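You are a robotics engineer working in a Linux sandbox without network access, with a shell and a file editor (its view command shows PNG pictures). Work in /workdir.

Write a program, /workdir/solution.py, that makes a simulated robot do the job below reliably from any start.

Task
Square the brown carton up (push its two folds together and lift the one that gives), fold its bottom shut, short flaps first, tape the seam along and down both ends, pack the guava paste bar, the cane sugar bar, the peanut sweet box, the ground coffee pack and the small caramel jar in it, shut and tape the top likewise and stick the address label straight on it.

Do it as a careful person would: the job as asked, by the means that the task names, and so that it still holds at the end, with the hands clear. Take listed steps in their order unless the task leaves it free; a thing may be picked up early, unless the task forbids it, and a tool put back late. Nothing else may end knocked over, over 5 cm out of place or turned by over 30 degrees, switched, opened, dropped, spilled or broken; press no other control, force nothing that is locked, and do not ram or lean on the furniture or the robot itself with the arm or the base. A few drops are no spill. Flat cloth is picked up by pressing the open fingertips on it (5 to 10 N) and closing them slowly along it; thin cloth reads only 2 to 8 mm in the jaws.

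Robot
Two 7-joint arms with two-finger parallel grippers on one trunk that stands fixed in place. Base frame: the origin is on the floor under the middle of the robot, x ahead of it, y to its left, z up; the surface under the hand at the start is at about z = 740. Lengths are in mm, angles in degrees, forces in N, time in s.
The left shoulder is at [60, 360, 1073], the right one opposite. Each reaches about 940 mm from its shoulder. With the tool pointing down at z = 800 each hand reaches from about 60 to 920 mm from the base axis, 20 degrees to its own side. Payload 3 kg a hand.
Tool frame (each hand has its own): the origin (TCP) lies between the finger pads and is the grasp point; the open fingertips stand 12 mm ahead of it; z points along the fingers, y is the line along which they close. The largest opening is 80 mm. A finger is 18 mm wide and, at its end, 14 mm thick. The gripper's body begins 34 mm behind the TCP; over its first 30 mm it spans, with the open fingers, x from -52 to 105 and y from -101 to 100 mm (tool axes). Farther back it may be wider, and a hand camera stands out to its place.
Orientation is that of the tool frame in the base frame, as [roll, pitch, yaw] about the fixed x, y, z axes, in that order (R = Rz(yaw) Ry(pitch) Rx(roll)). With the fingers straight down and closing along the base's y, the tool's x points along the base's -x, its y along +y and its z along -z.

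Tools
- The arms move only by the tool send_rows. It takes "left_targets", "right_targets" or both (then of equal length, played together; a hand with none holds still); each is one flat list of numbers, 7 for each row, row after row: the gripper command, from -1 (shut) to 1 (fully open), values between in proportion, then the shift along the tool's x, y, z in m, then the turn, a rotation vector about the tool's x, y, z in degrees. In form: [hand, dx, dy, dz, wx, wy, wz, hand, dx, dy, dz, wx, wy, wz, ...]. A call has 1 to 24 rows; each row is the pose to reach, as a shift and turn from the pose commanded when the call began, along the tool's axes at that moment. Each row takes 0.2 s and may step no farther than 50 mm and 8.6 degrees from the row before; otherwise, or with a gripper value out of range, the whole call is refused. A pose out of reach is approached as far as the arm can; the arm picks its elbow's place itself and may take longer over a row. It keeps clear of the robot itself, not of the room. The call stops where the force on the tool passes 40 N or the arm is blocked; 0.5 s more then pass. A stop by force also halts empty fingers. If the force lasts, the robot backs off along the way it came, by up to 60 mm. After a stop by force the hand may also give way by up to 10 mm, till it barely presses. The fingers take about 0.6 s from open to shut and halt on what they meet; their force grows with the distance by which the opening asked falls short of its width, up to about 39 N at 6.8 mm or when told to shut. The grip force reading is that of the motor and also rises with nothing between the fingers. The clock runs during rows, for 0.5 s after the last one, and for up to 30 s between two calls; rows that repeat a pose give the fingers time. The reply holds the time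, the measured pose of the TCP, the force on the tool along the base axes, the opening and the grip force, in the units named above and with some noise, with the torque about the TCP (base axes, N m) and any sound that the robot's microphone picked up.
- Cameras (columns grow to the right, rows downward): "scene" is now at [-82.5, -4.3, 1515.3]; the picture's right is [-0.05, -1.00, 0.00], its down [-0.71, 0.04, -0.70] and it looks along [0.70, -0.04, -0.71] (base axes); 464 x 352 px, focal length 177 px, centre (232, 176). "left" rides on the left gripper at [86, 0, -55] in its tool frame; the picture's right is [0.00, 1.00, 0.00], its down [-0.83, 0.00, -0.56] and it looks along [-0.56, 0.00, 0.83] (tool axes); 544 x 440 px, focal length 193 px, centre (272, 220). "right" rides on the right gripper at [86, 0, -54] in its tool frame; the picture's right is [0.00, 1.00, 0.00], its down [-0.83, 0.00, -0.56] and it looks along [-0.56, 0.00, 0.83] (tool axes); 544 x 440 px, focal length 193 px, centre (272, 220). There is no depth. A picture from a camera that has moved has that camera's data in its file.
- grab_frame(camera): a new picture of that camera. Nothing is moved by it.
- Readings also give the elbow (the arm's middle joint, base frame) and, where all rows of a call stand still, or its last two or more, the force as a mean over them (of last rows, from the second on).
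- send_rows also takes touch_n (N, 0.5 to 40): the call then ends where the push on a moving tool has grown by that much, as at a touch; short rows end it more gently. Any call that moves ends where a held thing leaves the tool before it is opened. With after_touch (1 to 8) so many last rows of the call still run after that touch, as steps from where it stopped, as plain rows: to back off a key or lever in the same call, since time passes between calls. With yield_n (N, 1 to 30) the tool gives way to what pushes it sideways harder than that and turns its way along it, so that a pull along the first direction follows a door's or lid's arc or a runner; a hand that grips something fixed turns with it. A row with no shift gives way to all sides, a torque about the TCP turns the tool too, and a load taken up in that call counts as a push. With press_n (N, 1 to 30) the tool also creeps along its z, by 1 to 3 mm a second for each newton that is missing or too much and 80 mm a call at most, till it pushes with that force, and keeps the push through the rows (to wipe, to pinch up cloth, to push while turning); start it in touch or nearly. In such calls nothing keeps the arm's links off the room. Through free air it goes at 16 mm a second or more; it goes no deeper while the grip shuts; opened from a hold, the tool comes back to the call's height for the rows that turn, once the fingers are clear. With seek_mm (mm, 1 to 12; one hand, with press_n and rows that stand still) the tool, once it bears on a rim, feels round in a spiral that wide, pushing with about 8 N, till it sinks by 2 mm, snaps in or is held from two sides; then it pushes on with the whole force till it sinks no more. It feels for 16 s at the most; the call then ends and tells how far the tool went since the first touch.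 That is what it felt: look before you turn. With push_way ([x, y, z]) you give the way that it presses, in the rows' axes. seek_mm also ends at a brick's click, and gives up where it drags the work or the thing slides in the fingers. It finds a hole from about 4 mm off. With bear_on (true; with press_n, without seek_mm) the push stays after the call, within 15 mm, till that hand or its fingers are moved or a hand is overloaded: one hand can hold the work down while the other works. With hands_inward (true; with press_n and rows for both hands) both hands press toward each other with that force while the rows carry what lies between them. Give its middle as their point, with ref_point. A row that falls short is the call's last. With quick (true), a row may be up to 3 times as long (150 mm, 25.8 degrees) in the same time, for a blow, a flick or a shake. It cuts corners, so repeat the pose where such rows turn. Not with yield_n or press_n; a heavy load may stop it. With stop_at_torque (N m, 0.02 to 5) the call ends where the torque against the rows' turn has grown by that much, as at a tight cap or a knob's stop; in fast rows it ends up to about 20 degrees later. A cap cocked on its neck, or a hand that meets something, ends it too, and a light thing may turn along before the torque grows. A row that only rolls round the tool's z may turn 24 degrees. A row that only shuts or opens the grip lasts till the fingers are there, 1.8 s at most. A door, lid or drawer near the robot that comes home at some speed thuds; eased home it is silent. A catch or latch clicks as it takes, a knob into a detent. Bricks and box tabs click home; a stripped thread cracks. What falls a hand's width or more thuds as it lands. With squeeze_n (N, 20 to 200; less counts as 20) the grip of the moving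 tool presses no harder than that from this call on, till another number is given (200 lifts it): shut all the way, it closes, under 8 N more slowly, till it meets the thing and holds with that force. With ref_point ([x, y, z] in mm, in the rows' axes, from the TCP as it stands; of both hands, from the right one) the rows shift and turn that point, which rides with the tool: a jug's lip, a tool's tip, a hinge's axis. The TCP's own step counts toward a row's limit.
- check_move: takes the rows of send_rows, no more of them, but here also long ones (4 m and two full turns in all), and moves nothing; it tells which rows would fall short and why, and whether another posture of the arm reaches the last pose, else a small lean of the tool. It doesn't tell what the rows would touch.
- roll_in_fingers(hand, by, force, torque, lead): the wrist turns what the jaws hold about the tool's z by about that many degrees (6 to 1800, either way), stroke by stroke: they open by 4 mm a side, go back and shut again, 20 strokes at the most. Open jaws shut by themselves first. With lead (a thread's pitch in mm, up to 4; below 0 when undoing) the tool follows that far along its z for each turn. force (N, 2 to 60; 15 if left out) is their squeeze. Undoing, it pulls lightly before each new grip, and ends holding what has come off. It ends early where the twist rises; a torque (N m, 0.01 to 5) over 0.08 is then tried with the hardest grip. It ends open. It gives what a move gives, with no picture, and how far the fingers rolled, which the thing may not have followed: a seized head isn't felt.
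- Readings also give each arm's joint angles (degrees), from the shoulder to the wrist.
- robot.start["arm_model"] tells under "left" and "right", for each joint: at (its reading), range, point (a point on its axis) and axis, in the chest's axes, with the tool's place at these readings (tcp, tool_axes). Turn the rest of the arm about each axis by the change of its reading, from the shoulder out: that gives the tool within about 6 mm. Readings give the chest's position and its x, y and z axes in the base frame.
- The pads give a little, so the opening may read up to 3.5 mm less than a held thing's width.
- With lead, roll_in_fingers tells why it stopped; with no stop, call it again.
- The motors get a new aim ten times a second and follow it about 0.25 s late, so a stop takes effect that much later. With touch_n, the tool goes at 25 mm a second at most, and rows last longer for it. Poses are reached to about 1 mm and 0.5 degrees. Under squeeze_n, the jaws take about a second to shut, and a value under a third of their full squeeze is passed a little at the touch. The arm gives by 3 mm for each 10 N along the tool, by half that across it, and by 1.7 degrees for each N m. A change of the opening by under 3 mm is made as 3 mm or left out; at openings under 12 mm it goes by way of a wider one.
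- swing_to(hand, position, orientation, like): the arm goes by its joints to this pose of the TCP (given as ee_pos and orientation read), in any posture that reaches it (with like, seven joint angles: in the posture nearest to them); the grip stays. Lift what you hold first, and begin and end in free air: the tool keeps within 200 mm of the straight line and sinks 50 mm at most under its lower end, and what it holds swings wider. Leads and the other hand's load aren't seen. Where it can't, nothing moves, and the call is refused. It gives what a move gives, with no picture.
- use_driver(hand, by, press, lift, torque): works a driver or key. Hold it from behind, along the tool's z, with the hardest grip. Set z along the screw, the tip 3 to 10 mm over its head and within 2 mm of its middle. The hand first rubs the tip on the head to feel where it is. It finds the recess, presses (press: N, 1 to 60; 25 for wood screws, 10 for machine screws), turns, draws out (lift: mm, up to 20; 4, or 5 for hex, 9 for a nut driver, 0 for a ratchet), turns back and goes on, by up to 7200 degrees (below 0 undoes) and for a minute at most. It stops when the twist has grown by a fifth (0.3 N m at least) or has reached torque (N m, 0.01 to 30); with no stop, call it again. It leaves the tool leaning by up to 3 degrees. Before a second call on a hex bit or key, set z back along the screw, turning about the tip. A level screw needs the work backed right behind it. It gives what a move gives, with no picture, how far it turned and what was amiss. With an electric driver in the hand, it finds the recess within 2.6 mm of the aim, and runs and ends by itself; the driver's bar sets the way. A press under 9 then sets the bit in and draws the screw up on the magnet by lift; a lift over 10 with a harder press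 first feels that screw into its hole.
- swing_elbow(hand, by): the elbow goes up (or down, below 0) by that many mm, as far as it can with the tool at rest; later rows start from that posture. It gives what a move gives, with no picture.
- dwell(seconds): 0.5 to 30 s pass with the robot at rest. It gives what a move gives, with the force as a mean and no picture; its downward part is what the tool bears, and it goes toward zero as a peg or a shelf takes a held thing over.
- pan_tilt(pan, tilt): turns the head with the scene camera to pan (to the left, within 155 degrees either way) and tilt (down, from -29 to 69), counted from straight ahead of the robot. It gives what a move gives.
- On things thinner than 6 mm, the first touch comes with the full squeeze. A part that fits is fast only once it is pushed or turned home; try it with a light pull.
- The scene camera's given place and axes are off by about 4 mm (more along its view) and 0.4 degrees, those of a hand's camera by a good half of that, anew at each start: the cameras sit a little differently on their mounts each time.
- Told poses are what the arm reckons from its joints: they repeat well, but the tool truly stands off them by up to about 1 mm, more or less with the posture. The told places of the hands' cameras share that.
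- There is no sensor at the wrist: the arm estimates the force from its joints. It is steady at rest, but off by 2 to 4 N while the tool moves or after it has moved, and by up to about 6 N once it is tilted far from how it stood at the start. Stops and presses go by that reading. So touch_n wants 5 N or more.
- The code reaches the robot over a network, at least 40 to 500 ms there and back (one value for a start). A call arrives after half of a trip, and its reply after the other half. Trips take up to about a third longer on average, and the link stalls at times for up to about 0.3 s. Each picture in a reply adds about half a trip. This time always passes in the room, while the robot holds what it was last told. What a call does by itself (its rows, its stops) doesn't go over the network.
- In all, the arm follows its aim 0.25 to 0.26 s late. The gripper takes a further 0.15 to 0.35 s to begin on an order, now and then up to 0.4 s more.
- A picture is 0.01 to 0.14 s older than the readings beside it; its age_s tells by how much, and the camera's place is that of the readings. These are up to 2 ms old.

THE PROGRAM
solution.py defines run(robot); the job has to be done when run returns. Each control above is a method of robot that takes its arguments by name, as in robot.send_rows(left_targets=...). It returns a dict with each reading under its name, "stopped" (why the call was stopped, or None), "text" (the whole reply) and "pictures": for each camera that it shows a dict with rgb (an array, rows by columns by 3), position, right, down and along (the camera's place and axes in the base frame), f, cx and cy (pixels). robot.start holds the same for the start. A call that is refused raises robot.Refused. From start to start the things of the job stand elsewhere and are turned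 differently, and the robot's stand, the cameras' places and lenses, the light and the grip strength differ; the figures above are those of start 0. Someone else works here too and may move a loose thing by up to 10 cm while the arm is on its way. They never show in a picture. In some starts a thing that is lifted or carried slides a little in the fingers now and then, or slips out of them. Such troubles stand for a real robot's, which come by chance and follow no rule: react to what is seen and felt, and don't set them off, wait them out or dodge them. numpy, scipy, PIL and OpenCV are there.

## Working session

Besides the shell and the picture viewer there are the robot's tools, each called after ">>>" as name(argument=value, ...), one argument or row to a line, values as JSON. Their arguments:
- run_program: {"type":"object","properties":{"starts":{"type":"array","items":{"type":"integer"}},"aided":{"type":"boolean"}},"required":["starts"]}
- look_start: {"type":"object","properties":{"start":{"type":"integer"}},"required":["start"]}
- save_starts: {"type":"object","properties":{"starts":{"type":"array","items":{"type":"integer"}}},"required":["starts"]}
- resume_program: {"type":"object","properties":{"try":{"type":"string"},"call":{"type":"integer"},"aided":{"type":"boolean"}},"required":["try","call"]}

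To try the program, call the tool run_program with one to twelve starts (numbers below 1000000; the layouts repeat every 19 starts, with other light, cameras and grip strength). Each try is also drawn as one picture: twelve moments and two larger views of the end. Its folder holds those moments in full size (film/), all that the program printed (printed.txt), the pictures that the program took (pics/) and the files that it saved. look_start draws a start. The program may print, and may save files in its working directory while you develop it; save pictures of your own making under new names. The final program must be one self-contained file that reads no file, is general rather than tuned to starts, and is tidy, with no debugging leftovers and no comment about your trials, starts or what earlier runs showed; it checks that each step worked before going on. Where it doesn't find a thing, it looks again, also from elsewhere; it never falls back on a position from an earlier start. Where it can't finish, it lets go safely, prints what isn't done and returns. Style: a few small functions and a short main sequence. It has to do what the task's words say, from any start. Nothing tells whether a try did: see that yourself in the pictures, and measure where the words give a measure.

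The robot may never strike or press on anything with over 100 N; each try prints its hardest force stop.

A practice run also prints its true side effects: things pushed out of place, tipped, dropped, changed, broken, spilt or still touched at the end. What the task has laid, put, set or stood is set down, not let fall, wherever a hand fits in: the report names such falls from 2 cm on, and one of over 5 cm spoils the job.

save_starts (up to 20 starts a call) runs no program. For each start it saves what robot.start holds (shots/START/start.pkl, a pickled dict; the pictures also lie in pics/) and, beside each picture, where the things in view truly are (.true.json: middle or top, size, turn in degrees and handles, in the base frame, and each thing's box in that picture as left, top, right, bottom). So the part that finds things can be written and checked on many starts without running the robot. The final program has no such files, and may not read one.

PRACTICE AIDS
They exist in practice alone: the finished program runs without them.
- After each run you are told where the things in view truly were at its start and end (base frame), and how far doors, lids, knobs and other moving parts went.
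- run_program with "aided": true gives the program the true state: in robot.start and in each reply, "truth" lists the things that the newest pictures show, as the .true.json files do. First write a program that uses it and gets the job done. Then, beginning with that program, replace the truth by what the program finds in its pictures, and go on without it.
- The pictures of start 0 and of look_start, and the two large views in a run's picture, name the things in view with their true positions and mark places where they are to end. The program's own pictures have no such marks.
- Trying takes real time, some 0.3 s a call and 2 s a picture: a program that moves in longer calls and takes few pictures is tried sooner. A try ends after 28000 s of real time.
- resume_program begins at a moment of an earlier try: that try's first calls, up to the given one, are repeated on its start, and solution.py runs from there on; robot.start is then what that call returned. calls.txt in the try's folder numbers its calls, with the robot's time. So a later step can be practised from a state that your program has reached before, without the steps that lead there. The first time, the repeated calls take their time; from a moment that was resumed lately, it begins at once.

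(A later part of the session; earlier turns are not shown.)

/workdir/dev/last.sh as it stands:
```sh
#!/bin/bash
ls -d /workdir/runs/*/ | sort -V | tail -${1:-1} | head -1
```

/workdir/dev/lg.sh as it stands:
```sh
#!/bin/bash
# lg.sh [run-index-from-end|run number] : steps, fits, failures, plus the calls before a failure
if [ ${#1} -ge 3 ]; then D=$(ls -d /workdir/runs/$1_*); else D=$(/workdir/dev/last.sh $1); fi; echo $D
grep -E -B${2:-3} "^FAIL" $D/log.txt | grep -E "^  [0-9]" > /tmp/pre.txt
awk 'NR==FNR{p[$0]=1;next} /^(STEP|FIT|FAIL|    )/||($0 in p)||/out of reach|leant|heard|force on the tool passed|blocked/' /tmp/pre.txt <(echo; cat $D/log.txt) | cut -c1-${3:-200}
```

>>> run_program(
  starts=[0,21,26],
  aided=true,
)

```text
start 0: the program ran to its end; ended at 131 s after 63 calls; force stops 0; side effects: none; picture: runs/093_start0/film.png
truly, at the start (base frame, mm): guava paste bar middle [575.0, 258.0, 756.0], turned -54.0 degrees; brown carton inside top [665.0, 75.0, 828.0], turned -90.0 degrees; cane sugar bar middle [755.0, 309.0, 754.0], turned -83.0 degrees; peanut sweet box middle [847.0, 295.0, 757.0], turned 52.0 degrees; ground coffee pack middle [794.0, 488.0, 759.0], turned 75.0 degrees; small caramel jar middle [665.0, 386.0, 770.0], turned -84.0 degrees; address label middle [695.0, -485.0, 815.0], turned -90.0 degrees; brown carton back bottom flap middle [616.0, -95.0, 752.0], turned to 0.0 degrees (shut 90.0, open 0.0); brown carton right bottom flap middle [620.0, -130.0, 745.0], turned to -0.0 degrees (shut 90.0, open 0.0); brown carton back wall middle [710.0, -95.0, 752.0], turned to 178.0 degrees (shut 90.0, open 0.0); brown carton front bottom flap middle [616.0, 75.0, 742.0], turned to 0.0 degrees (shut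 90.0, open 0.0); brown carton left bottom flap middle [620.0, 110.0, 749.0], turned to 0.0 degrees (shut 90.0, open 0.0); brown carton left wall middle [710.0, 110.0, 749.0], turned to 2.0 degrees (shut 90.0, open 0.0); brown carton back top flap middle [804.0, -95.0, 752.0], turned to 0.0 degrees (shut 90.0, open 0.0); red tape gun middle [724.0, -316.0, 769.0], turned 2.0 degrees; brown carton front top flap middle [804.0, 75.0, 742.0], turned to 0.0 degrees (shut 90.0, open 0.0)
truly, at the end (base frame, mm): brown carton middle [700.0, 23.0, 876.0], turned 135.0 degrees; guava paste bar middle [575.0, 258.0, 756.0], turned -54.0 degrees; brown carton inside top [638.0, -38.0, 921.0], turned 135.0 degrees; cane sugar bar middle [755.0, 309.0, 754.0], turned -83.0 degrees; peanut sweet box middle [847.0, 295.0, 757.0], turned 52.0 degrees; ground coffee pack middle [794.0, 488.0, 759.0], turned 75.0 degrees; small caramel jar middle [665.0, 386.0, 770.0], turned -84.0 degrees; address label middle [695.0, -485.0, 815.0], turned -90.0 degrees; brown carton back bottom flap middle [546.0, -59.0, 970.0], turned to -0.9 degrees (shut 90.0, open 0.0); brown carton front bottom flap middle [700.0, 23.0, 970.0], turned to 0.1 degrees (shut 90.0, open 0.0); brown carton right bottom flap middle [538.0, 69.0, 966.0], turned to -0.0 degrees (shut 90.0, open 0.0); brown carton left bottom flap middle [709.0, -105.0, 966.0], turned to 0.0 degrees (shut 90.0, open 0.0); brown carton back wall middle [547.0, -59.0, 876.0], turned to 107.2 degrees (shut 90.0, open 0.0); brown carton right wall middle [537.0, 69.0, 876.0], turned to 72.8 degrees (shut 90.0, open 0.0); brown carton left wall middle [709.0, -105.0, 876.0], turned to 72.8 degrees (shut 90.0, open 0.0); brown carton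 back top flap middle [547.0, -59.0, 783.0], turned to 0.1 degrees (shut 90.0, open 0.0)
truly, parts that move: brown carton back bottom flap turns from 90 (shut) to 0 (open) degrees: 0 at the start, -2.7 to 1.9 on the way, -0.9 at the end; brown carton right bottom flap turns from 90 (shut) to 0 (open) degrees: -0 at the start, -0 to -0 on the way, -0 at the end; brown carton back wall turns from 90 (shut) to 0 (open) degrees: 178 at the start, 47.6 to 178 on the way, 107.2 at the end; brown carton front bottom flap turns from 90 (shut) to 0 (open) degrees: 0 at the start, 0 to 0.2 on the way, 0.1 at the end; brown carton left bottom flap turns from 90 (shut) to 0 (open) degrees: 0 at the start, 0 to 0 on the way, 0 at the end; brown carton left wall turns from 90 (shut) to 0 (open) degrees: 2 at the start, 2 to 132.4 on the way, 72.8 at the end; brown carton back top flap turns from 90 (shut) to 0 (open) degrees: 0 at the start, 0 to 0.1 on the way, 0.1 at the end; brown carton front top flap turns from 90 (shut) to 0 (open) degrees: 0 at the start, 0 to 0.5 on the way, 0.5 at the end
ended: stopped in row 4 (left hand): the arm was blocked (arm near the other arm); the commanded pose is no

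start 21: the program ran to its end; ended at 59 s after 38 calls; force stops 0; side effects: none; picture: runs/093_start21/film.png
truly, at the start (base frame, mm): brown carton middle [710.0, -25.0, 742.0], turned -90.0 degrees; guava paste bar middle [610.0, 180.0, 756.0], turned -88.0 degrees; brown carton inside top [665.0, -25.0, 828.0], turned -90.0 degrees; cane sugar bar middle [729.0, 157.0, 754.0], turned 79.0 degrees; peanut sweet box middle [841.0, 340.0, 757.0], turned -168.0 degrees; ground coffee pack middle [698.0, 369.0, 759.0], turned -10.0 degrees; small caramel jar middle [868.0, 136.0, 770.0], turned -170.0 degrees; address label middle [695.0, -585.0, 815.0], turned -90.0 degrees; brown carton back bottom flap middle [616.0, -195.0, 752.0], turned to 0.0 degrees (shut 90.0, open 0.0); brown carton back wall middle [710.0, -195.0, 752.0], turned to 178.0 degrees (shut 90.0, open 0.0); brown carton front bottom flap middle [616.0, -25.0, 742.0], turned to 0.0 degrees (shut 90.0, open 0.0); brown carton left bottom flap middle [620.0, 10.0, 749.0], turned to 0.0 degrees (shut 90.0, open 0.0); brown carton left wall middle [710.0, 10.0, 749.0], turned to 2.0 degrees (shut 90.0, open 0.0); brown carton back top flap middle [804.0, -195.0, 752.0], turned to 0.0 degrees (shut 90.0, open 0.0); red tape gun middle [724.0, -416.0, 769.0], turned 2.0 degrees; brown carton left top flap middle [800.0, 10.0, 749.0], turned to 0.0 degrees (shut 90.0, open 0.0)
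truly, at the end (base frame, mm): guava paste bar middle [610.0, 180.0, 756.0], turned -88.0 degrees; brown carton inside top [550.0, 6.0, 828.0], turned -90.0 degrees; cane sugar bar middle [731.0, 167.0, 754.0], turned 80.0 degrees; peanut sweet box middle [841.0, 340.0, 757.0], turned -168.0 degrees; ground coffee pack middle [698.0, 369.0, 759.0], turned -10.0 degrees; small caramel jar middle [868.0, 136.0, 770.0], turned -170.0 degrees; address label middle [695.0, -585.0, 815.0], turned -90.0 degrees; brown carton back wall middle [595.0, -152.0, 809.0], turned to 158.1 degrees (shut 90.0, open 0.0); brown carton right wall middle [595.0, -194.0, 774.0], turned to 21.9 degrees (shut 90.0, open 0.0); brown carton back top flap middle [689.0, -152.0, 809.0], turned to 0.0 degrees (shut 90.0, open 0.0); brown carton back bottom flap middle [501.0, -152.0, 809.0], turned to 0.0 degrees (shut 90.0, open 0.0); brown carton left wall middle [595.0, 48.0, 777.0], turned to 21.9 degrees (shut 90.0, open 0.0); brown carton right top flap middle [685.0, -193.0, 774.0], turned to -0.0 degrees (shut 90.0, open 0.0); brown carton right bottom flap middle [505.0, -194.0, 774.0], turned to -0.0 degrees (shut 90.0, open 0.0); brown carton left bottom flap middle [505.0, 47.0, 777.0], turned to 0.0 degrees (shut 90.0, open 0.0); brown carton left top flap middle [684.0, 48.0, 777.0], turned to 1.0 degrees (shut 90.0, open 0.0)
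truly, parts that move: brown carton back bottom flap turns from 90 (shut) to 0 (open) degrees: 0 at the start, 0 to 0 on the way, 0 at the end; brown carton back wall turns from 90 (shut) to 0 (open) degrees: 178 at the start, 101.1 to 178 on the way, 158.1 at the end; brown carton front bottom flap turns from 90 (shut) to 0 (open) degrees: 0 at the start, 0 to 0.2 on the way, 0.2 at the end; brown carton left bottom flap turns from 90 (shut) to 0 (open) degrees: 0 at the start, 0 to 0 on the way, 0 at the end; brown carton left wall turns from 90 (shut) to 0 (open) degrees: 2 at the start, 2 to 78.9 on the way, 21.9 at the end; brown carton back top flap turns from 90 (shut) to 0 (open) degrees: 0 at the start, 0 to 0 on the way, 0 at the end; brown carton left top flap turns from 90 (shut) to 0 (open) degrees: 0 at the start, 0 to 2 on the way, 1 at the end; brown carton front top flap turns from 90 (shut) to 0 (open) degrees: 0 at the start, 0 to 0.1 on the way, 0.1 at the end
ended: the carton has not opened

start 26: the program ran to its end; ended at 138 s after 63 calls; force stops 0; side effects: none; picture: runs/093_start26/film.png
truly, at the start (base frame, mm): guava paste bar middle [609.0, 428.0, 756.0], turned 155.0 degrees; brown carton inside top [680.0, 166.0, 828.0], turned -99.0 degrees; cane sugar bar middle [720.0, 357.0, 754.0], turned -85.0 degrees; peanut sweet box middle [840.0, 366.0, 757.0], turned -103.0 degrees; ground coffee pack middle [904.0, 495.0, 759.0], turned -53.0 degrees; small caramel jar middle [737.0, 530.0, 770.0], turned -31.0 degrees; address label middle [705.0, -370.0, 815.0], turned -115.0 degrees; brown carton back bottom flap middle [605.0, 5.0, 752.0], turned to 0.0 degrees (shut 90.0, open 0.0); brown carton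 back wall middle [698.0, -9.0, 752.0], turned to 178.0 degrees (shut 90.0, open 0.0); brown carton left bottom flap middle [640.0, 207.0, 749.0], turned to 0.0 degrees (shut 90.0, open 0.0); brown carton front bottom flap middle [631.0, 173.0, 742.0], turned to 0.0 degrees (shut 90.0, open 0.0); brown carton left wall middle [729.0, 194.0, 749.0], turned to 2.0 degrees (shut 90.0, open 0.0); brown carton back top flap middle [790.0, -23.0, 752.0], turned to 0.0 degrees (shut 90.0, open 0.0); red tape gun middle [751.0, -200.0, 769.0], turned -8.0 degrees; brown carton left top flap middle [818.0, 180.0, 749.0], turned to 0.0 degrees (shut 90.0, open 0.0)
truly, at the end (base frame, mm): brown carton middle [694.0, 120.0, 876.0], turned 141.0 degrees; guava paste bar middle [609.0, 428.0, 756.0], turned 155.0 degrees; brown carton inside top [640.0, 52.0, 921.0], turned 141.0 degrees; cane sugar bar middle [720.0, 357.0, 754.0], turned -85.0 degrees; peanut sweet box middle [840.0, 366.0, 757.0], turned -103.0 degrees; ground coffee pack middle [904.0, 495.0, 759.0], turned -53.0 degrees; small caramel jar middle [737.0, 530.0, 770.0], turned -31.0 degrees; address label middle [705.0, -370.0, 815.0], turned -115.0 degrees; brown carton front bottom flap middle [694.0, 120.0, 970.0], turned to 0.1 degrees (shut 90.0, open 0.0); brown carton back bottom flap middle [553.0, 18.0, 970.0], turned to -0.8 degrees (shut 90.0, open 0.0); brown carton left bottom flap middle [718.0, -8.0, 966.0], turned to 0.0 degrees (shut 90.0, open 0.0); brown carton right bottom flap middle [529.0, 146.0, 966.0], turned to -0.0 degrees (shut 90.0, open 0.0); brown carton back wall middle [553.0, 19.0, 876.0], turned to 105.9 degrees (shut 90.0, open 0.0); brown carton left wall middle [718.0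, -8.0, 876.0], turned to 74.1 degrees (shut 90.0, open 0.0); brown carton right wall middle [529.0, 146.0, 876.0], turned to 74.1 degrees (shut 90.0, open 0.0); brown carton front top flap middle [694.0, 120.0, 783.0], turned to 0.4 degrees (shut 90.0, open 0.0)
truly, parts that move: brown carton back bottom flap turns from 90 (shut) to 0 (open) degrees: 0 at the start, -2.8 to 1.9 on the way, -0.8 at the end; brown carton back wall turns from 90 (shut) to 0 (open) degrees: 178 at the start, 46.9 to 178 on the way, 105.9 at the end; brown carton left bottom flap turns from 90 (shut) to 0 (open) degrees: 0 at the start, 0 to 0 on the way, 0 at the end; brown carton front bottom flap turns from 90 (shut) to 0 (open) degrees: 0 at the start, 0 to 0.1 on the way, 0.1 at the end; brown carton left wall turns from 90 (shut) to 0 (open) degrees: 2 at the start, 2 to 133.1 on the way, 74.1 at the end; brown carton back top flap turns from 90 (shut) to 0 (open) degrees: 0 at the start, 0 to 0 on the way, 0 at the end; brown carton left top flap turns from 90 (shut) to 0 (open) degrees: 0 at the start, 0 to 0 on the way, 0 at the end; brown carton front top flap turns from 90 (shut) to 0 (open) degrees: 0 at the start, 0 to 0.4 on the way, 0.4 at the end
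ended: stopped in row 4 (left hand): the arm was blocked (arm near the other arm); the commanded pose is no
```

```bash
cd /workdir/dev && for i in 3 2 1; do ./lg.sh $i | grep -v "^STEP [01] " | tail -n +10; done
```

```text
FIT 7 card 0.99 lying 705 -11 -0.6 c2 flaps [0 0 0 0] | true in [665 75 828] yaw -90.0 bw [710 -95 752] lw=2
FIT 15 card 0.99 lying 590 -38 1.2 c2 flaps [0 0 0 0] | true in [548 47 828] yaw -89.0 bw [596 -122 752] lw=2
FIT 42 card 0.98 lying 596 -35 0.4 c64 flaps [0 0 0 0] | true in [551 -2 828] yaw -89.0 bw [597 -71 901] lw=66
STEP 2 stand it bottom up n=43 t=80
FIT 56 card 0.98 bottom up 623 -16 -45.2 c75 flaps [7 2 7 2] | true in [638 -38 921] yaw 135.0 bw [547 -59 876] bbf=-1 lw=73
STEP 3 spread the long bottom flaps n=57 t=120
  58 t123 spread>swing l[681 69 1131] F[0 0 -2] w50.0 q[22 24 4 76 -2 80 -109]
  59 t126 spread>swing r[565 -102 1132] F[0 -1 0] w28.0 q[5 2 23 108 -1 71 -17]
  60 t130 spread_long_flaps>spread l[683 33 1093] F[2 0 -1] w50.0 r[567 -67 1092] F[1 -1 -2] w50.0 stopped in row 4 (left hand): the arm was blocked (arm near the other arm); the commanded pose is now
FAIL 3 spread the long bottom flaps Failed stopped in row 4 (left hand): the arm was blocked (arm near the other arm); the commanded pose is now the measured one @ spread_long_flaps>spread>move><genex
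    bbf=-1 lw=73
FIT 7 card 0.99 lying 706 -113 -0.8 c2 flaps [0 0 0 0] | true in [665 -25 828] yaw -90.0 bw [710 -195 752] lw=2
FIT 15 card 0.98 lying 592 -115 1.5 c2 flaps [0 0 0 0] | true in [551 -28 828] yaw -88.0 bw [601 -196 752] lw=2
  33 t56 square_up>overbend r[592 -177 938] F[0 -1 0] w50.1
  34 t56 square_up>overbend r[595 -182 935] F[1 -2 0] w50.1
  35 t58 overbend>press r[595 -182 901] F[0 0 0] w50.1
FAIL 1 square the carton up Failed the carton has not opened @ square_up>overbend>require
    ltf=1 lw=22
FIT 6 cane sug 0.98 716 358 -84 | err -3.5 0.5 0.9 tilt 0
FIT 6 small ca 0.97 732 528 0 | err -4.5 -2.0 0.0 tilt 0
FIT 7 card 0.99 lying 706 75 -9.2 c2 flaps [0 0 0 0] | true in [680 166 828] yaw -99.0 bw [698 -9 752] lw=2
FIT 15 card 0.98 lying 589 76 0.2 c2 flaps [0 0 0 0] | true in [546 160 828] yaw -89.0 bw [592 -9 752] lw=2
FIT 42 card 0.99 lying 592 77 0.0 c64 flaps [0 0 0 0] | true in [546 112 828] yaw -90.0 bw [590 47 902] lw=67
STEP 2 stand it bottom up n=43 t=87
FIT 56 card 0.99 bottom up 626 67 -40.4 c74 flaps [0 8 0 1] | true in [640 52 921] yaw 141.0 bw [553 19 876] bbf=-1 lw=74
STEP 3 spread the long bottom flaps n=57 t=128
  58 t130 spread>swing l[683 156 1131] F[0 -2 1] w50.0 q[17 18 1 86 0 77 -112]
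  59 t133 spread>swing r[570 -22 1132] F[0 0 0] w28.1 q[24 9 10 98 -2 73 -15]
  60 t137 spread_long_flaps>spread l[684 122 1095] F[1 -1 0] w50.0 r[571 10 1096] F[2 0 -1] w50.2 stopped in row 4 (left hand): the arm was blocked (arm near the other arm); the commanded pose is now 
FAIL 3 spread the long bottom flaps Failed stopped in row 4 (left hand): the arm was blocked (arm near the other arm); the commanded pose is now the measured one @ spread_long_flaps>spread>move><genex
    bbf=-1 lw=74
```

```bash
cd /workdir/dev; ls; wc -l p/*.py
```

```text
bld.py
col.py
cst.py
dbg.py
e1.py
e10.py
e11.py
e12.py
e13.py
e14.py
e15.py
e2.py
e3.py
e4.py
e5.py
e6.py
e7.py
e8.py
e8tape.py
e9.py
fl.py
fp.py
geo.py
kin.py
last.sh
lay.json
ld.py
lg.sh
lib0.py
log.txt
mk.sh
mklay.py
mont.py
p
pk.py
plan.py
ps.py
sh.sh
show.sh
sq.py
t1.py
t2.py
tail.py
tp.py
vt1.py
vt2.py
  195 p/a_core.py
  142 p/b_shapes.py
  116 p/c_see.py
   98 p/d_bench.py
  123 p/e_square.py
   95 p/f_flaps.py
  137 p/g_tape.py
   67 p/h_flip.py
   84 p/i_pack.py
   57 p/j_label.py
   33 p/k_main.py
 1147 total
```

```bash
cd /workdir/dev; cat p/a_core.py p/b_shapes.py p/c_see.py
```

```text
"""Make up a carton, pack it, tape it shut and label it with a two-armed robot.

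Lengths are in mm, angles in degrees and forces in N, in the robot's base frame.
A way point is (position, rotation, jaw opening); a None or missing entry stays as it is.
"""
from collections import namedtuple
from dataclasses import dataclass, replace
from functools import partial
from itertools import product

import cv2
import numpy as np
from scipy.ndimage import binary_erosion, binary_fill_holes
from scipy.spatial.transform import Rotation

X, Y, Z = np.eye(3)
TABLE = 740.0
SIDES = {"left": 1, "right": -1}
SHOULDERS = {hand: np.array([60.0, 360 * side, 1073]) for hand, side in SIDES.items()}


class Failed(Exception):
    """A step did not work."""


class Slipped(Failed):
    """The thing in the jaws has left them."""


def require(condition, complaint):
    if not condition:
        raise Failed(complaint)


# ---------------------------------------------------------------- geometry

def vec(*values):
    return np.array(values, float)


def unit(v):
    return v / np.linalg.norm(v)


def cs(angle):
    return np.cos(np.radians(angle)), np.sin(np.radians(angle))


def heading(yaw):
    return vec(*cs(yaw), 0)


def bearing(v):
    return np.degrees(np.arctan2(v[1], v[0]))


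def turn(axis, angle):
    return Rotation.from_rotvec(axis * np.radians(angle)).as_matrix()


def frame(z, x):
    """Axes with that z, and x as near to the given one as it can be."""
    z = unit(z)
    x = unit(x - z * (x @ z))
    return np.column_stack([x, np.cross(z, x), z])


def down(camera, pitch=0.0, roll=0.0):
    """Fingers down, the camera toward a level direction and raised by pitch."""
    c, s = cs(pitch)
    return turn(camera, roll) @ frame(s * camera - c * Z, camera)


def raised(point, height):
    return (point[0] + height * Z, *point[1:])


def steps(start, end, step):
    return np.linspace(start, end, int(np.ceil(abs(end - start) / step)) + 1)


# ---------------------------------------------------------------- the arms

class Arms:
    """Leads the hands through way points and keeps the newest readings."""

    def __init__(self, robot):
        self.robot, self.last, self.sounds = robot, robot.start, []
        self.aim = {hand: (*self.pose(hand), 0 if self.last[hand + "_finger_force"] > 8
                           else self.width(hand)) for hand in SIDES}

    def pose(self, hand):
        angles = self.last[hand + "_orientation"]
        return (vec(*self.last[hand + "_ee_pos"]),
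                Rotation.from_euler("xyz", angles, degrees=True).as_matrix())

    def force(self, hand):
        return vec(*self.last[hand + "_force"])

    def width(self, hand):
        return min(80.0, self.last[hand + "_width"])

    def call(self, tool, hands, **arguments):
        """Use a tool that moves. True if it ended at a touch that was asked for."""
        self.last = getattr(self.robot, tool)(**arguments)
        text, stopped = self.last["text"], self.last["stopped"] or ""
        for line in text.splitlines():
            if line.startswith("heard:"):
                self.sounds += line[6:].replace(",", " ").split()
        for hand in hands:
            self.aim[hand] = (*self.pose(hand), self.aim[hand][2])
        if "left the tool" in stopped:
            raise Slipped("it slipped out of the fingers")
        if "touch" in stopped and "touch_n" in arguments:
            return True
        require(not stopped, stopped)
        require("out of reach" not in text, "a pose was out of reach")
        return False

    def play(self, paths, **options):
        """Send way points, one for each row, as one call."""
        before = dict(self.aim)
        for hand, path in paths.items():
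            origin, axes, _ = before[hand]
            options[hand + "_targets"] = [round(float(value), 6) for p, R, opening in path for value in (
                opening / 40 - 1, *axes.T @ (p - origin) / 1000,
                *Rotation.from_matrix(axes.T @ R).as_rotvec(degrees=True))]
            self.aim[hand] = path[-1]
        if self.call("send_rows", paths, **options):
            return True
        for hand, path in paths.items():
            p, R, opening = path[-1]
            there, force = self.pose(hand)[0], self.force(hand)
            if "press_n" in options:
                way = before[hand][1] @ options.get("push_way", Z)
                self.aim[hand] = (there + way * max(0, -force @ way) / 2.7, R, opening)
            elif np.linalg.norm(there - p) < 15 and (
                    np.linalg.norm(p - before[hand][0]) < 60 or np.linalg.norm(force) > 5):
                self.aim[hand] = path[-1]
        return False

    def move(self, left=None, right=None, step=35.0, swivel=7.5, **options):
        """Go through way points in straight lines, step and swivel being the most for a row."""
        goals = {hand: way if isinstance(way, list) else [way]
                 for hand, way in (("left", left), ("right", right)) if way is not None}
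        paths = {hand: [self.aim[hand]] for hand in goals}
        for i in range(max(map(len, goals.values()))):
            legs = {}
            for hand, way in goals.items():
                start, given = paths[hand][-1], (*way[min(i, len(way) - 1)], None, None)
                p, R, opening = (old if new is None else new for old, new in zip(start, given))
                legs[hand] = (start, p - start[0], Rotation.from_matrix(start[1].T @ R).as_rotvec(), opening)
            rows = int(np.ceil(max(max(1, np.linalg.norm(shift) / step, np.degrees(np.linalg.norm(spin)) / swivel)
                                   for _, shift, spin, _ in legs.values()) - 1e-6))
            for (hand, (start, shift, spin, opening)), k in product(legs.items(), np.arange(1, rows + 1) / rows):
                paths[hand].append((start[0] + k * shift, start[1] @ Rotation.from_rotvec(k * spin).as_matrix(), opening))
        return any(self.play({hand: path[i:i + 24] for hand, path in paths.items()}, **options)
                   for i in range(1, len(paths[hand]), 24))

    def shift(self, hand, by, **options):
        return self.move(**{hand: (self.aim[hand][0] + by,)}, **options)

    def grip(self, hand, opening):
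        self.move(**{hand: [(None, None, opening)] * 5})

    def press(self, hand, force, way, rows=8, **options):
        """Creep along a direction until the hand pushes with that force."""
        way = [float(value) for value in self.aim[hand][1].T @ way]
        self.play({hand: [self.aim[hand]] * rows}, press_n=force, push_way=way, **options)

    def swing(self, hand, position, rotation, like=None):
        """Go to a pose in free air by the joints, which also puts the elbow up again."""
        if like is None:
            wrist = position - 200 * rotation[:, 2] - SHOULDERS[hand]
            azimuth = -SIDES[hand] * bearing(wrist)
            last = azimuth + SIDES[hand] * bearing(-rotation[:, 0])
            like = [azimuth, 25, 0, 105, 0, 60, (last + 225) % 360 - 225]
        angles = Rotation.from_matrix(rotation).as_euler("xyz", degrees=True)
        target = dict(hand=hand, position=position.tolist(), orientation=angles.tolist(),
                      like=[float(value) for value in like])
        try:
            self.call("swing_to", [hand], **target)
        except self.robot.Refused:
            between = (self.aim[hand][0] + position) / 2
            self.move(**{hand: (vec(*between[:2], max(between[2], position[2]) + 80),)})
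            self.call("swing_to", [hand], **target)

    def elbow(self, hand, height):
        self.call("swing_elbow", [], hand=hand, by=float(height - self.last[hand + "_elbow"][2]))

    def park(self, *hands):
        for hand in hands or SIDES:
            self.swing(hand, vec(620, 330 * SIDES[hand], 1100), down(-X))


# ---------------------------------------------------------------- shapes

Block = namedtuple("Block", "middle half axes")
CORNERS = np.array(list(product((-1, 1), repeat=3)), float)


def block(middle, size, axes=np.eye(3)):
    return Block(vec(*middle), vec(*size) / 2, axes)


def drum(middle, diameter, height):
    return [block(middle, (diameter, 0.27 * diameter, height), turn(Z, a)) for a in range(0, 180, 30)]


def placed(blocks, origin, axes):
    return [Block(origin + axes @ b.middle, b.half, axes @ b.axes) for b in blocks]


def corners(b):
    return b.middle + (CORNERS * b.half) @ b.axes.T


def skin(b, spacing=12):
    """Points spread over a block's faces."""
    grid = np.array(list(product(*(steps(-h, h, spacing) for h in b.half))))
    return b.middle + grid[np.isclose(abs(grid), b.half).any(1)] @ b.axes.T


def gap(points, blocks):
    """The least distance from points to blocks, below 0 where they enter one."""
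    beyond = [abs((points - b.middle) @ b.axes) - b.half for b in blocks]
    return min(((np.linalg.norm(np.maximum(d, 0), axis=1) + np.minimum(d.max(1), 0)).min() for d in beyond),
               default=np.inf)


HAND = np.vstack([skin(b) for b in (
    block((0, 0, -72), (56, 200, 76)), block((-37, 0, -63), (30, 30, 43)),
    block((88, 0, -63), (33, 20, 43)), block((0, 0, -180), (90, 90, 140)))])
FINGER = skin(block((0, 0, -11), (18, 14, 46)), 8)


def room(way, blocks):
    """How far a hand keeps from blocks at these way points."""
    return min(gap(np.vstack([HAND, FINGER + (opening / 2 + 7) * Y, FINGER - (opening / 2 + 7) * Y]) @ R.T + p, blocks)
               for p, R, opening in way)


def roomiest(options, clearance, enough):
    """The first option that leaves room enough, else the one that leaves most."""
    return max(options, key=lambda option: min(enough, clearance(option)))


def nearest_first(wanted, low, high, step=5):
    return sorted(steps(low, high, step), key=lambda value: abs(value - wanted))


@dataclass(frozen=True)
class Thing:
    """A rigid thing on the table, with its shape about a point of the table's top."""
    x: float
    y: float
    yaw: float
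    shape: list

    def at(self, along, across, height):
        return vec(self.x, self.y, TABLE) + turn(Z, self.yaw) @ (along, across, height)

    def blocks(self):
        return placed(self.shape, self.at(0, 0, 0), turn(Z, self.yaw))


END, SIDE, WALL, FLAP, CARD = 122.0, 86.5, 101.0, 85.0, 4.0
RIMS = {"lying": TABLE, "bottom up": TABLE + FLAP + WALL + 1, "upright": TABLE + WALL + 2}


@dataclass(frozen=True)
class Carton:
    """The carton. Standing, u runs along its seam and w to the left of that; lying, u runs through it.

    corner is the angle between its walls. near and far (short), left and right (long) are the
    angles of the upper flaps: 0 straight up, 90 shut, below 0 spread outward.
    """
    x: float
    y: float
    yaw: float
    stance: str
    corner: float = 90.0
    near: float = 0.0
    far: float = 0.0
    left: float = 0.0
    right: float = 0.0

    @property
    def u(self):
        return heading(self.yaw)

    @property
    def w(self):
        return heading(self.yaw + 90)

    @property
    def across(self):
        """From the middle to the left wall's middle."""
        return SIDE * heading(self.yaw + self.corner)

    def at(self, u, w, z):
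        """A point by its place from the middle of the rim (lying: of the table under the carton)."""
        return vec(self.x, self.y, RIMS[self.stance] + z) + u * self.u + w * self.w

    def blocks(self):
        across = heading(self.corner)
        depth = WALL + (0 if self.stance == "upright" else FLAP)
        parts = [block((0, 0, 2 - depth), (2 * END, 2 * SIDE, CARD))] if self.stance == "upright" else []
        for foot, along, half, sunk, angle in (
                (-END * X, across, SIDE, CARD, self.near), (END * X, -across, SIDE, CARD, self.far),
                (SIDE * across, X, END, 0, self.left), (-SIDE * across, -X, END, 0, self.right)):
            wall = frame(Z, along)
            flap = turn(along, angle) @ wall
            parts += [block(foot - depth / 2 * Z, (2 * half, CARD, depth), wall),
                      block(foot - sunk * Z + FLAP / 2 * flap[:, 2], (2 * half - 6, CARD, FLAP), flap)]
        if self.stance == "lying":
            return placed(parts, self.at(-WALL / 2, 0, 4 + SIDE * across[1]), frame(-self.u, -self.w))
        return placed(parts, self.at(0, 0, 0), turn(Z, self.yaw))


def bar(length, width, height):
    return [block((0, 0, height / 2), (length, width, height))]


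GUN, LABEL = "tape gun", "address label"
COFFEE, PEANUT, GUAVA = "ground coffee pack", "peanut sweet box", "guava paste bar"
CANE, JAR = "cane sugar bar", "small caramel jar"
GOODS = {COFFEE: (95, 52, 38), PEANUT: (90, 45, 34), GUAVA: (95, 48, 32), CANE: (85, 50, 28), JAR: (52, 52, 60)}
HANDLE = block((4, 0, 29), (124, 22, 28))
PAPER = block((0, 0, 75), (114, 76, 0.4))
SOLID = {**{name: bar(*size) for name, size in GOODS.items()}, JAR: drum((0, 0, 30), 52, 60),
         GUN: [HANDLE, *drum((129.5, 29.5, 29), 108, 58), block((155, -15, 29), (180, 54, 58))],
         LABEL: [PAPER, block((26, 0, 37.5), (118, 120, 75))]}
COLOURED = {**SOLID, CANE: [block((0, 0, 26), (85, 50, 4))], JAR: drum((0, 0, 56), 50, 8), LABEL: [PAPER],
            GUN: [HANDLE, *drum((129.5, 29.5, 56), 76, 4)]}


# ---------------------------------------------------------------- seeing

def above(value, level, width):
    return np.clip((value - level) / width, -1, 1)


def both(*tests):
    return np.min(tests, axis=0)


def is_yellow(red, yellow, light):
    return both(above(yellow - red, 0.3, 0.12), above(red, -0.12, 0.06), above(yellow, 0.3, 0.1))


COLOURS = {
    "card": lambda red, yellow, light: both(above(yellow - 0.35 * red, 0.09, 0.05), above(red, -0.06, 0.05)),
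    GUN: lambda red, yellow, light: both(above(red, 0.55, 0.15), above(-yellow, -0.3, 0.1)),
    LABEL: lambda red, yellow, light: both(above(light, 0.3, 0.2), above(-yellow, -0.1, 0.05)),
    GUAVA: lambda red, yellow, light: both(above(red, 0.3, 0.15), above(-yellow, -0.25, 0.1)),
    CANE: lambda red, yellow, light: both(above(light, 0.28, 0.15), above(-yellow, -0.38, 0.08), above(-red, -0.2, 0.08)),
    COFFEE: lambda red, yellow, light: both(above(-red, 0.16, 0.08), above(yellow, -0.02, 0.05), above(-light, -0.3, 0.1)),
    PEANUT: is_yellow,
    JAR: is_yellow,
}


class View:
    """A hand camera's picture as redness, yellowness and lightness, counted from those of the table."""

    def __init__(self, picture):
        self.picture = picture
        rgb = cv2.GaussianBlur(np.float32(picture["rgb"]), (0, 0), 0.6)
        r, g, b = np.log(rgb[:int(picture["cy"] + 0.25 * picture["f"])] + 4).transpose(2, 0, 1)
        self.tints = np.dstack([r - g, g - b, (r + g + b) / 3])
        table = self.sample(self.tints, plane(TABLE, 10), np.nan).reshape(-1, 3)
        table = table[np.isfinite(table[:, 0])]
        dull = table[:, 0] + table[:, 1]
        self.tints[..., :2] -= np.median(table[dull <= np.percentile(dull, 40), :2], axis=0)
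        self.tints[..., 2] -= cv2.medianBlur(np.uint8(45 * self.tints[..., 2]), 151) / 45

    def project(self, points):
        """Columns and rows, whole numbers being the pixels' middles."""
        p = self.picture
        right, low, depth = ((points - p["position"]) @ vec(*p[axis]) for axis in ("right", "down", "along"))
        scale = p["f"] / np.maximum(depth, 1)
        return np.stack([p["cx"] - 0.5 + right * scale, p["cy"] - 0.5 + low * scale], -1)

    def sample(self, image, points, outside=0.0):
        return cv2.remap(image, np.float32(self.project(points)), None, cv2.INTER_LINEAR, borderValue=(outside,) * 3)

    def evidence(self, colour):
        """From -1 to 1 for each pixel: how well it has that colour, print and creases aside."""
        found = np.float32(COLOURS[colour](*self.tints.transpose(2, 0, 1)))
        found = cv2.morphologyEx(found, cv2.MORPH_CLOSE, np.ones((3, 3)))
        inside = binary_erosion(binary_fill_holes(found > 0))
        return np.where(inside, np.float32(1), found)


def plane(height, spacing, xs=(520, 970)):
    """A grid over the table's working part, at a height."""
    x, y = np.meshgrid(np.arange(*xs, spacing), np.arange(-720, 720, spacing), indexing="ij")
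    return np.dstack([x, y, np.full(x.shape, height)])


def outline(shape, polygons):
    mask = np.zeros(shape, np.uint8)
    for points in polygons:
        cv2.fillConvexPoly(mask, cv2.convexHull(np.int32(np.clip(points, -1e4, 1e4) * 16)), 1, shift=4)
    return mask


def fit(views, colour, thing, **strides):
    """Adjust the named fields of a thing until its outline covers its colour in all views.

    Gives the thing and the share of its outline that has the colour.
    """
    maps = [cv2.resize(view.evidence(colour), None, fx=2, fy=2) for view in views]

    def cover(candidate):
        points = np.array([corners(b) for b in candidate.blocks()])
        masks = [outline(image.shape, 2 * view.project(points) + 0.5) for view, image in zip(views, maps)]
        areas = [cv2.countNonZero(mask) for mask in masks]
        return sum(cv2.mean(image, mask)[0] * area for image, mask, area in zip(maps, masks, areas)), sum(areas)

    best = cover(thing)
    for scale in (1, 1 / 2, 1 / 4, 1 / 8, 1 / 16, 1 / 32):
        for _ in range(12):
            before = best
            for (name, stride), sign in product(strides.items(), (1, -1)):
                candidate = replace(thing, **{name: getattr(thing, name) + sign * scale * stride})
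                score = cover(candidate)
                if score[0] > best[0]:
                    thing, best = candidate, score
            if best is before:
                break
    return thing, (1 + best[0] / max(best[1], 1)) / 2


def search(view, colour, shape, yaws, hidden=(), xs=(520, 970), spacing=4):
    """Slide a shape over the table at these yaws: where it fits its colour best, and how well."""
    grid = plane(TABLE + max(corners(b)[:, 2].max() for b in shape), spacing, xs)
    found = np.maximum(view.evidence(colour), 0)
    found[outline(found.shape, [view.project(corners(b)) for b in hidden]) > 0] = 0
    found = view.sample(found, grid)
    reach = int(max(np.linalg.norm(corners(b)[:, :2], axis=1).max() for b in shape) / spacing) + 5
    best = (-np.inf, None)
    for yaw in yaws:
        inner = outline((2 * reach + 1,) * 2, [corners(b)[:, 1::-1] / spacing + reach
                                               for b in placed(shape, np.zeros(3), turn(Z, yaw))])
        ring = cv2.dilate(inner, np.ones((7, 7))) - inner
        score = cv2.filter2D(found, -1, inner / inner.sum() - 1.3 * ring / ring.sum(), borderType=cv2.BORDER_CONSTANT)
        if score.max() > best[0]:
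            best = (score.max(), Thing(*grid.reshape(-1, 3)[score.argmax(), :2], yaw, shape))
    return best[1], best[0]
```

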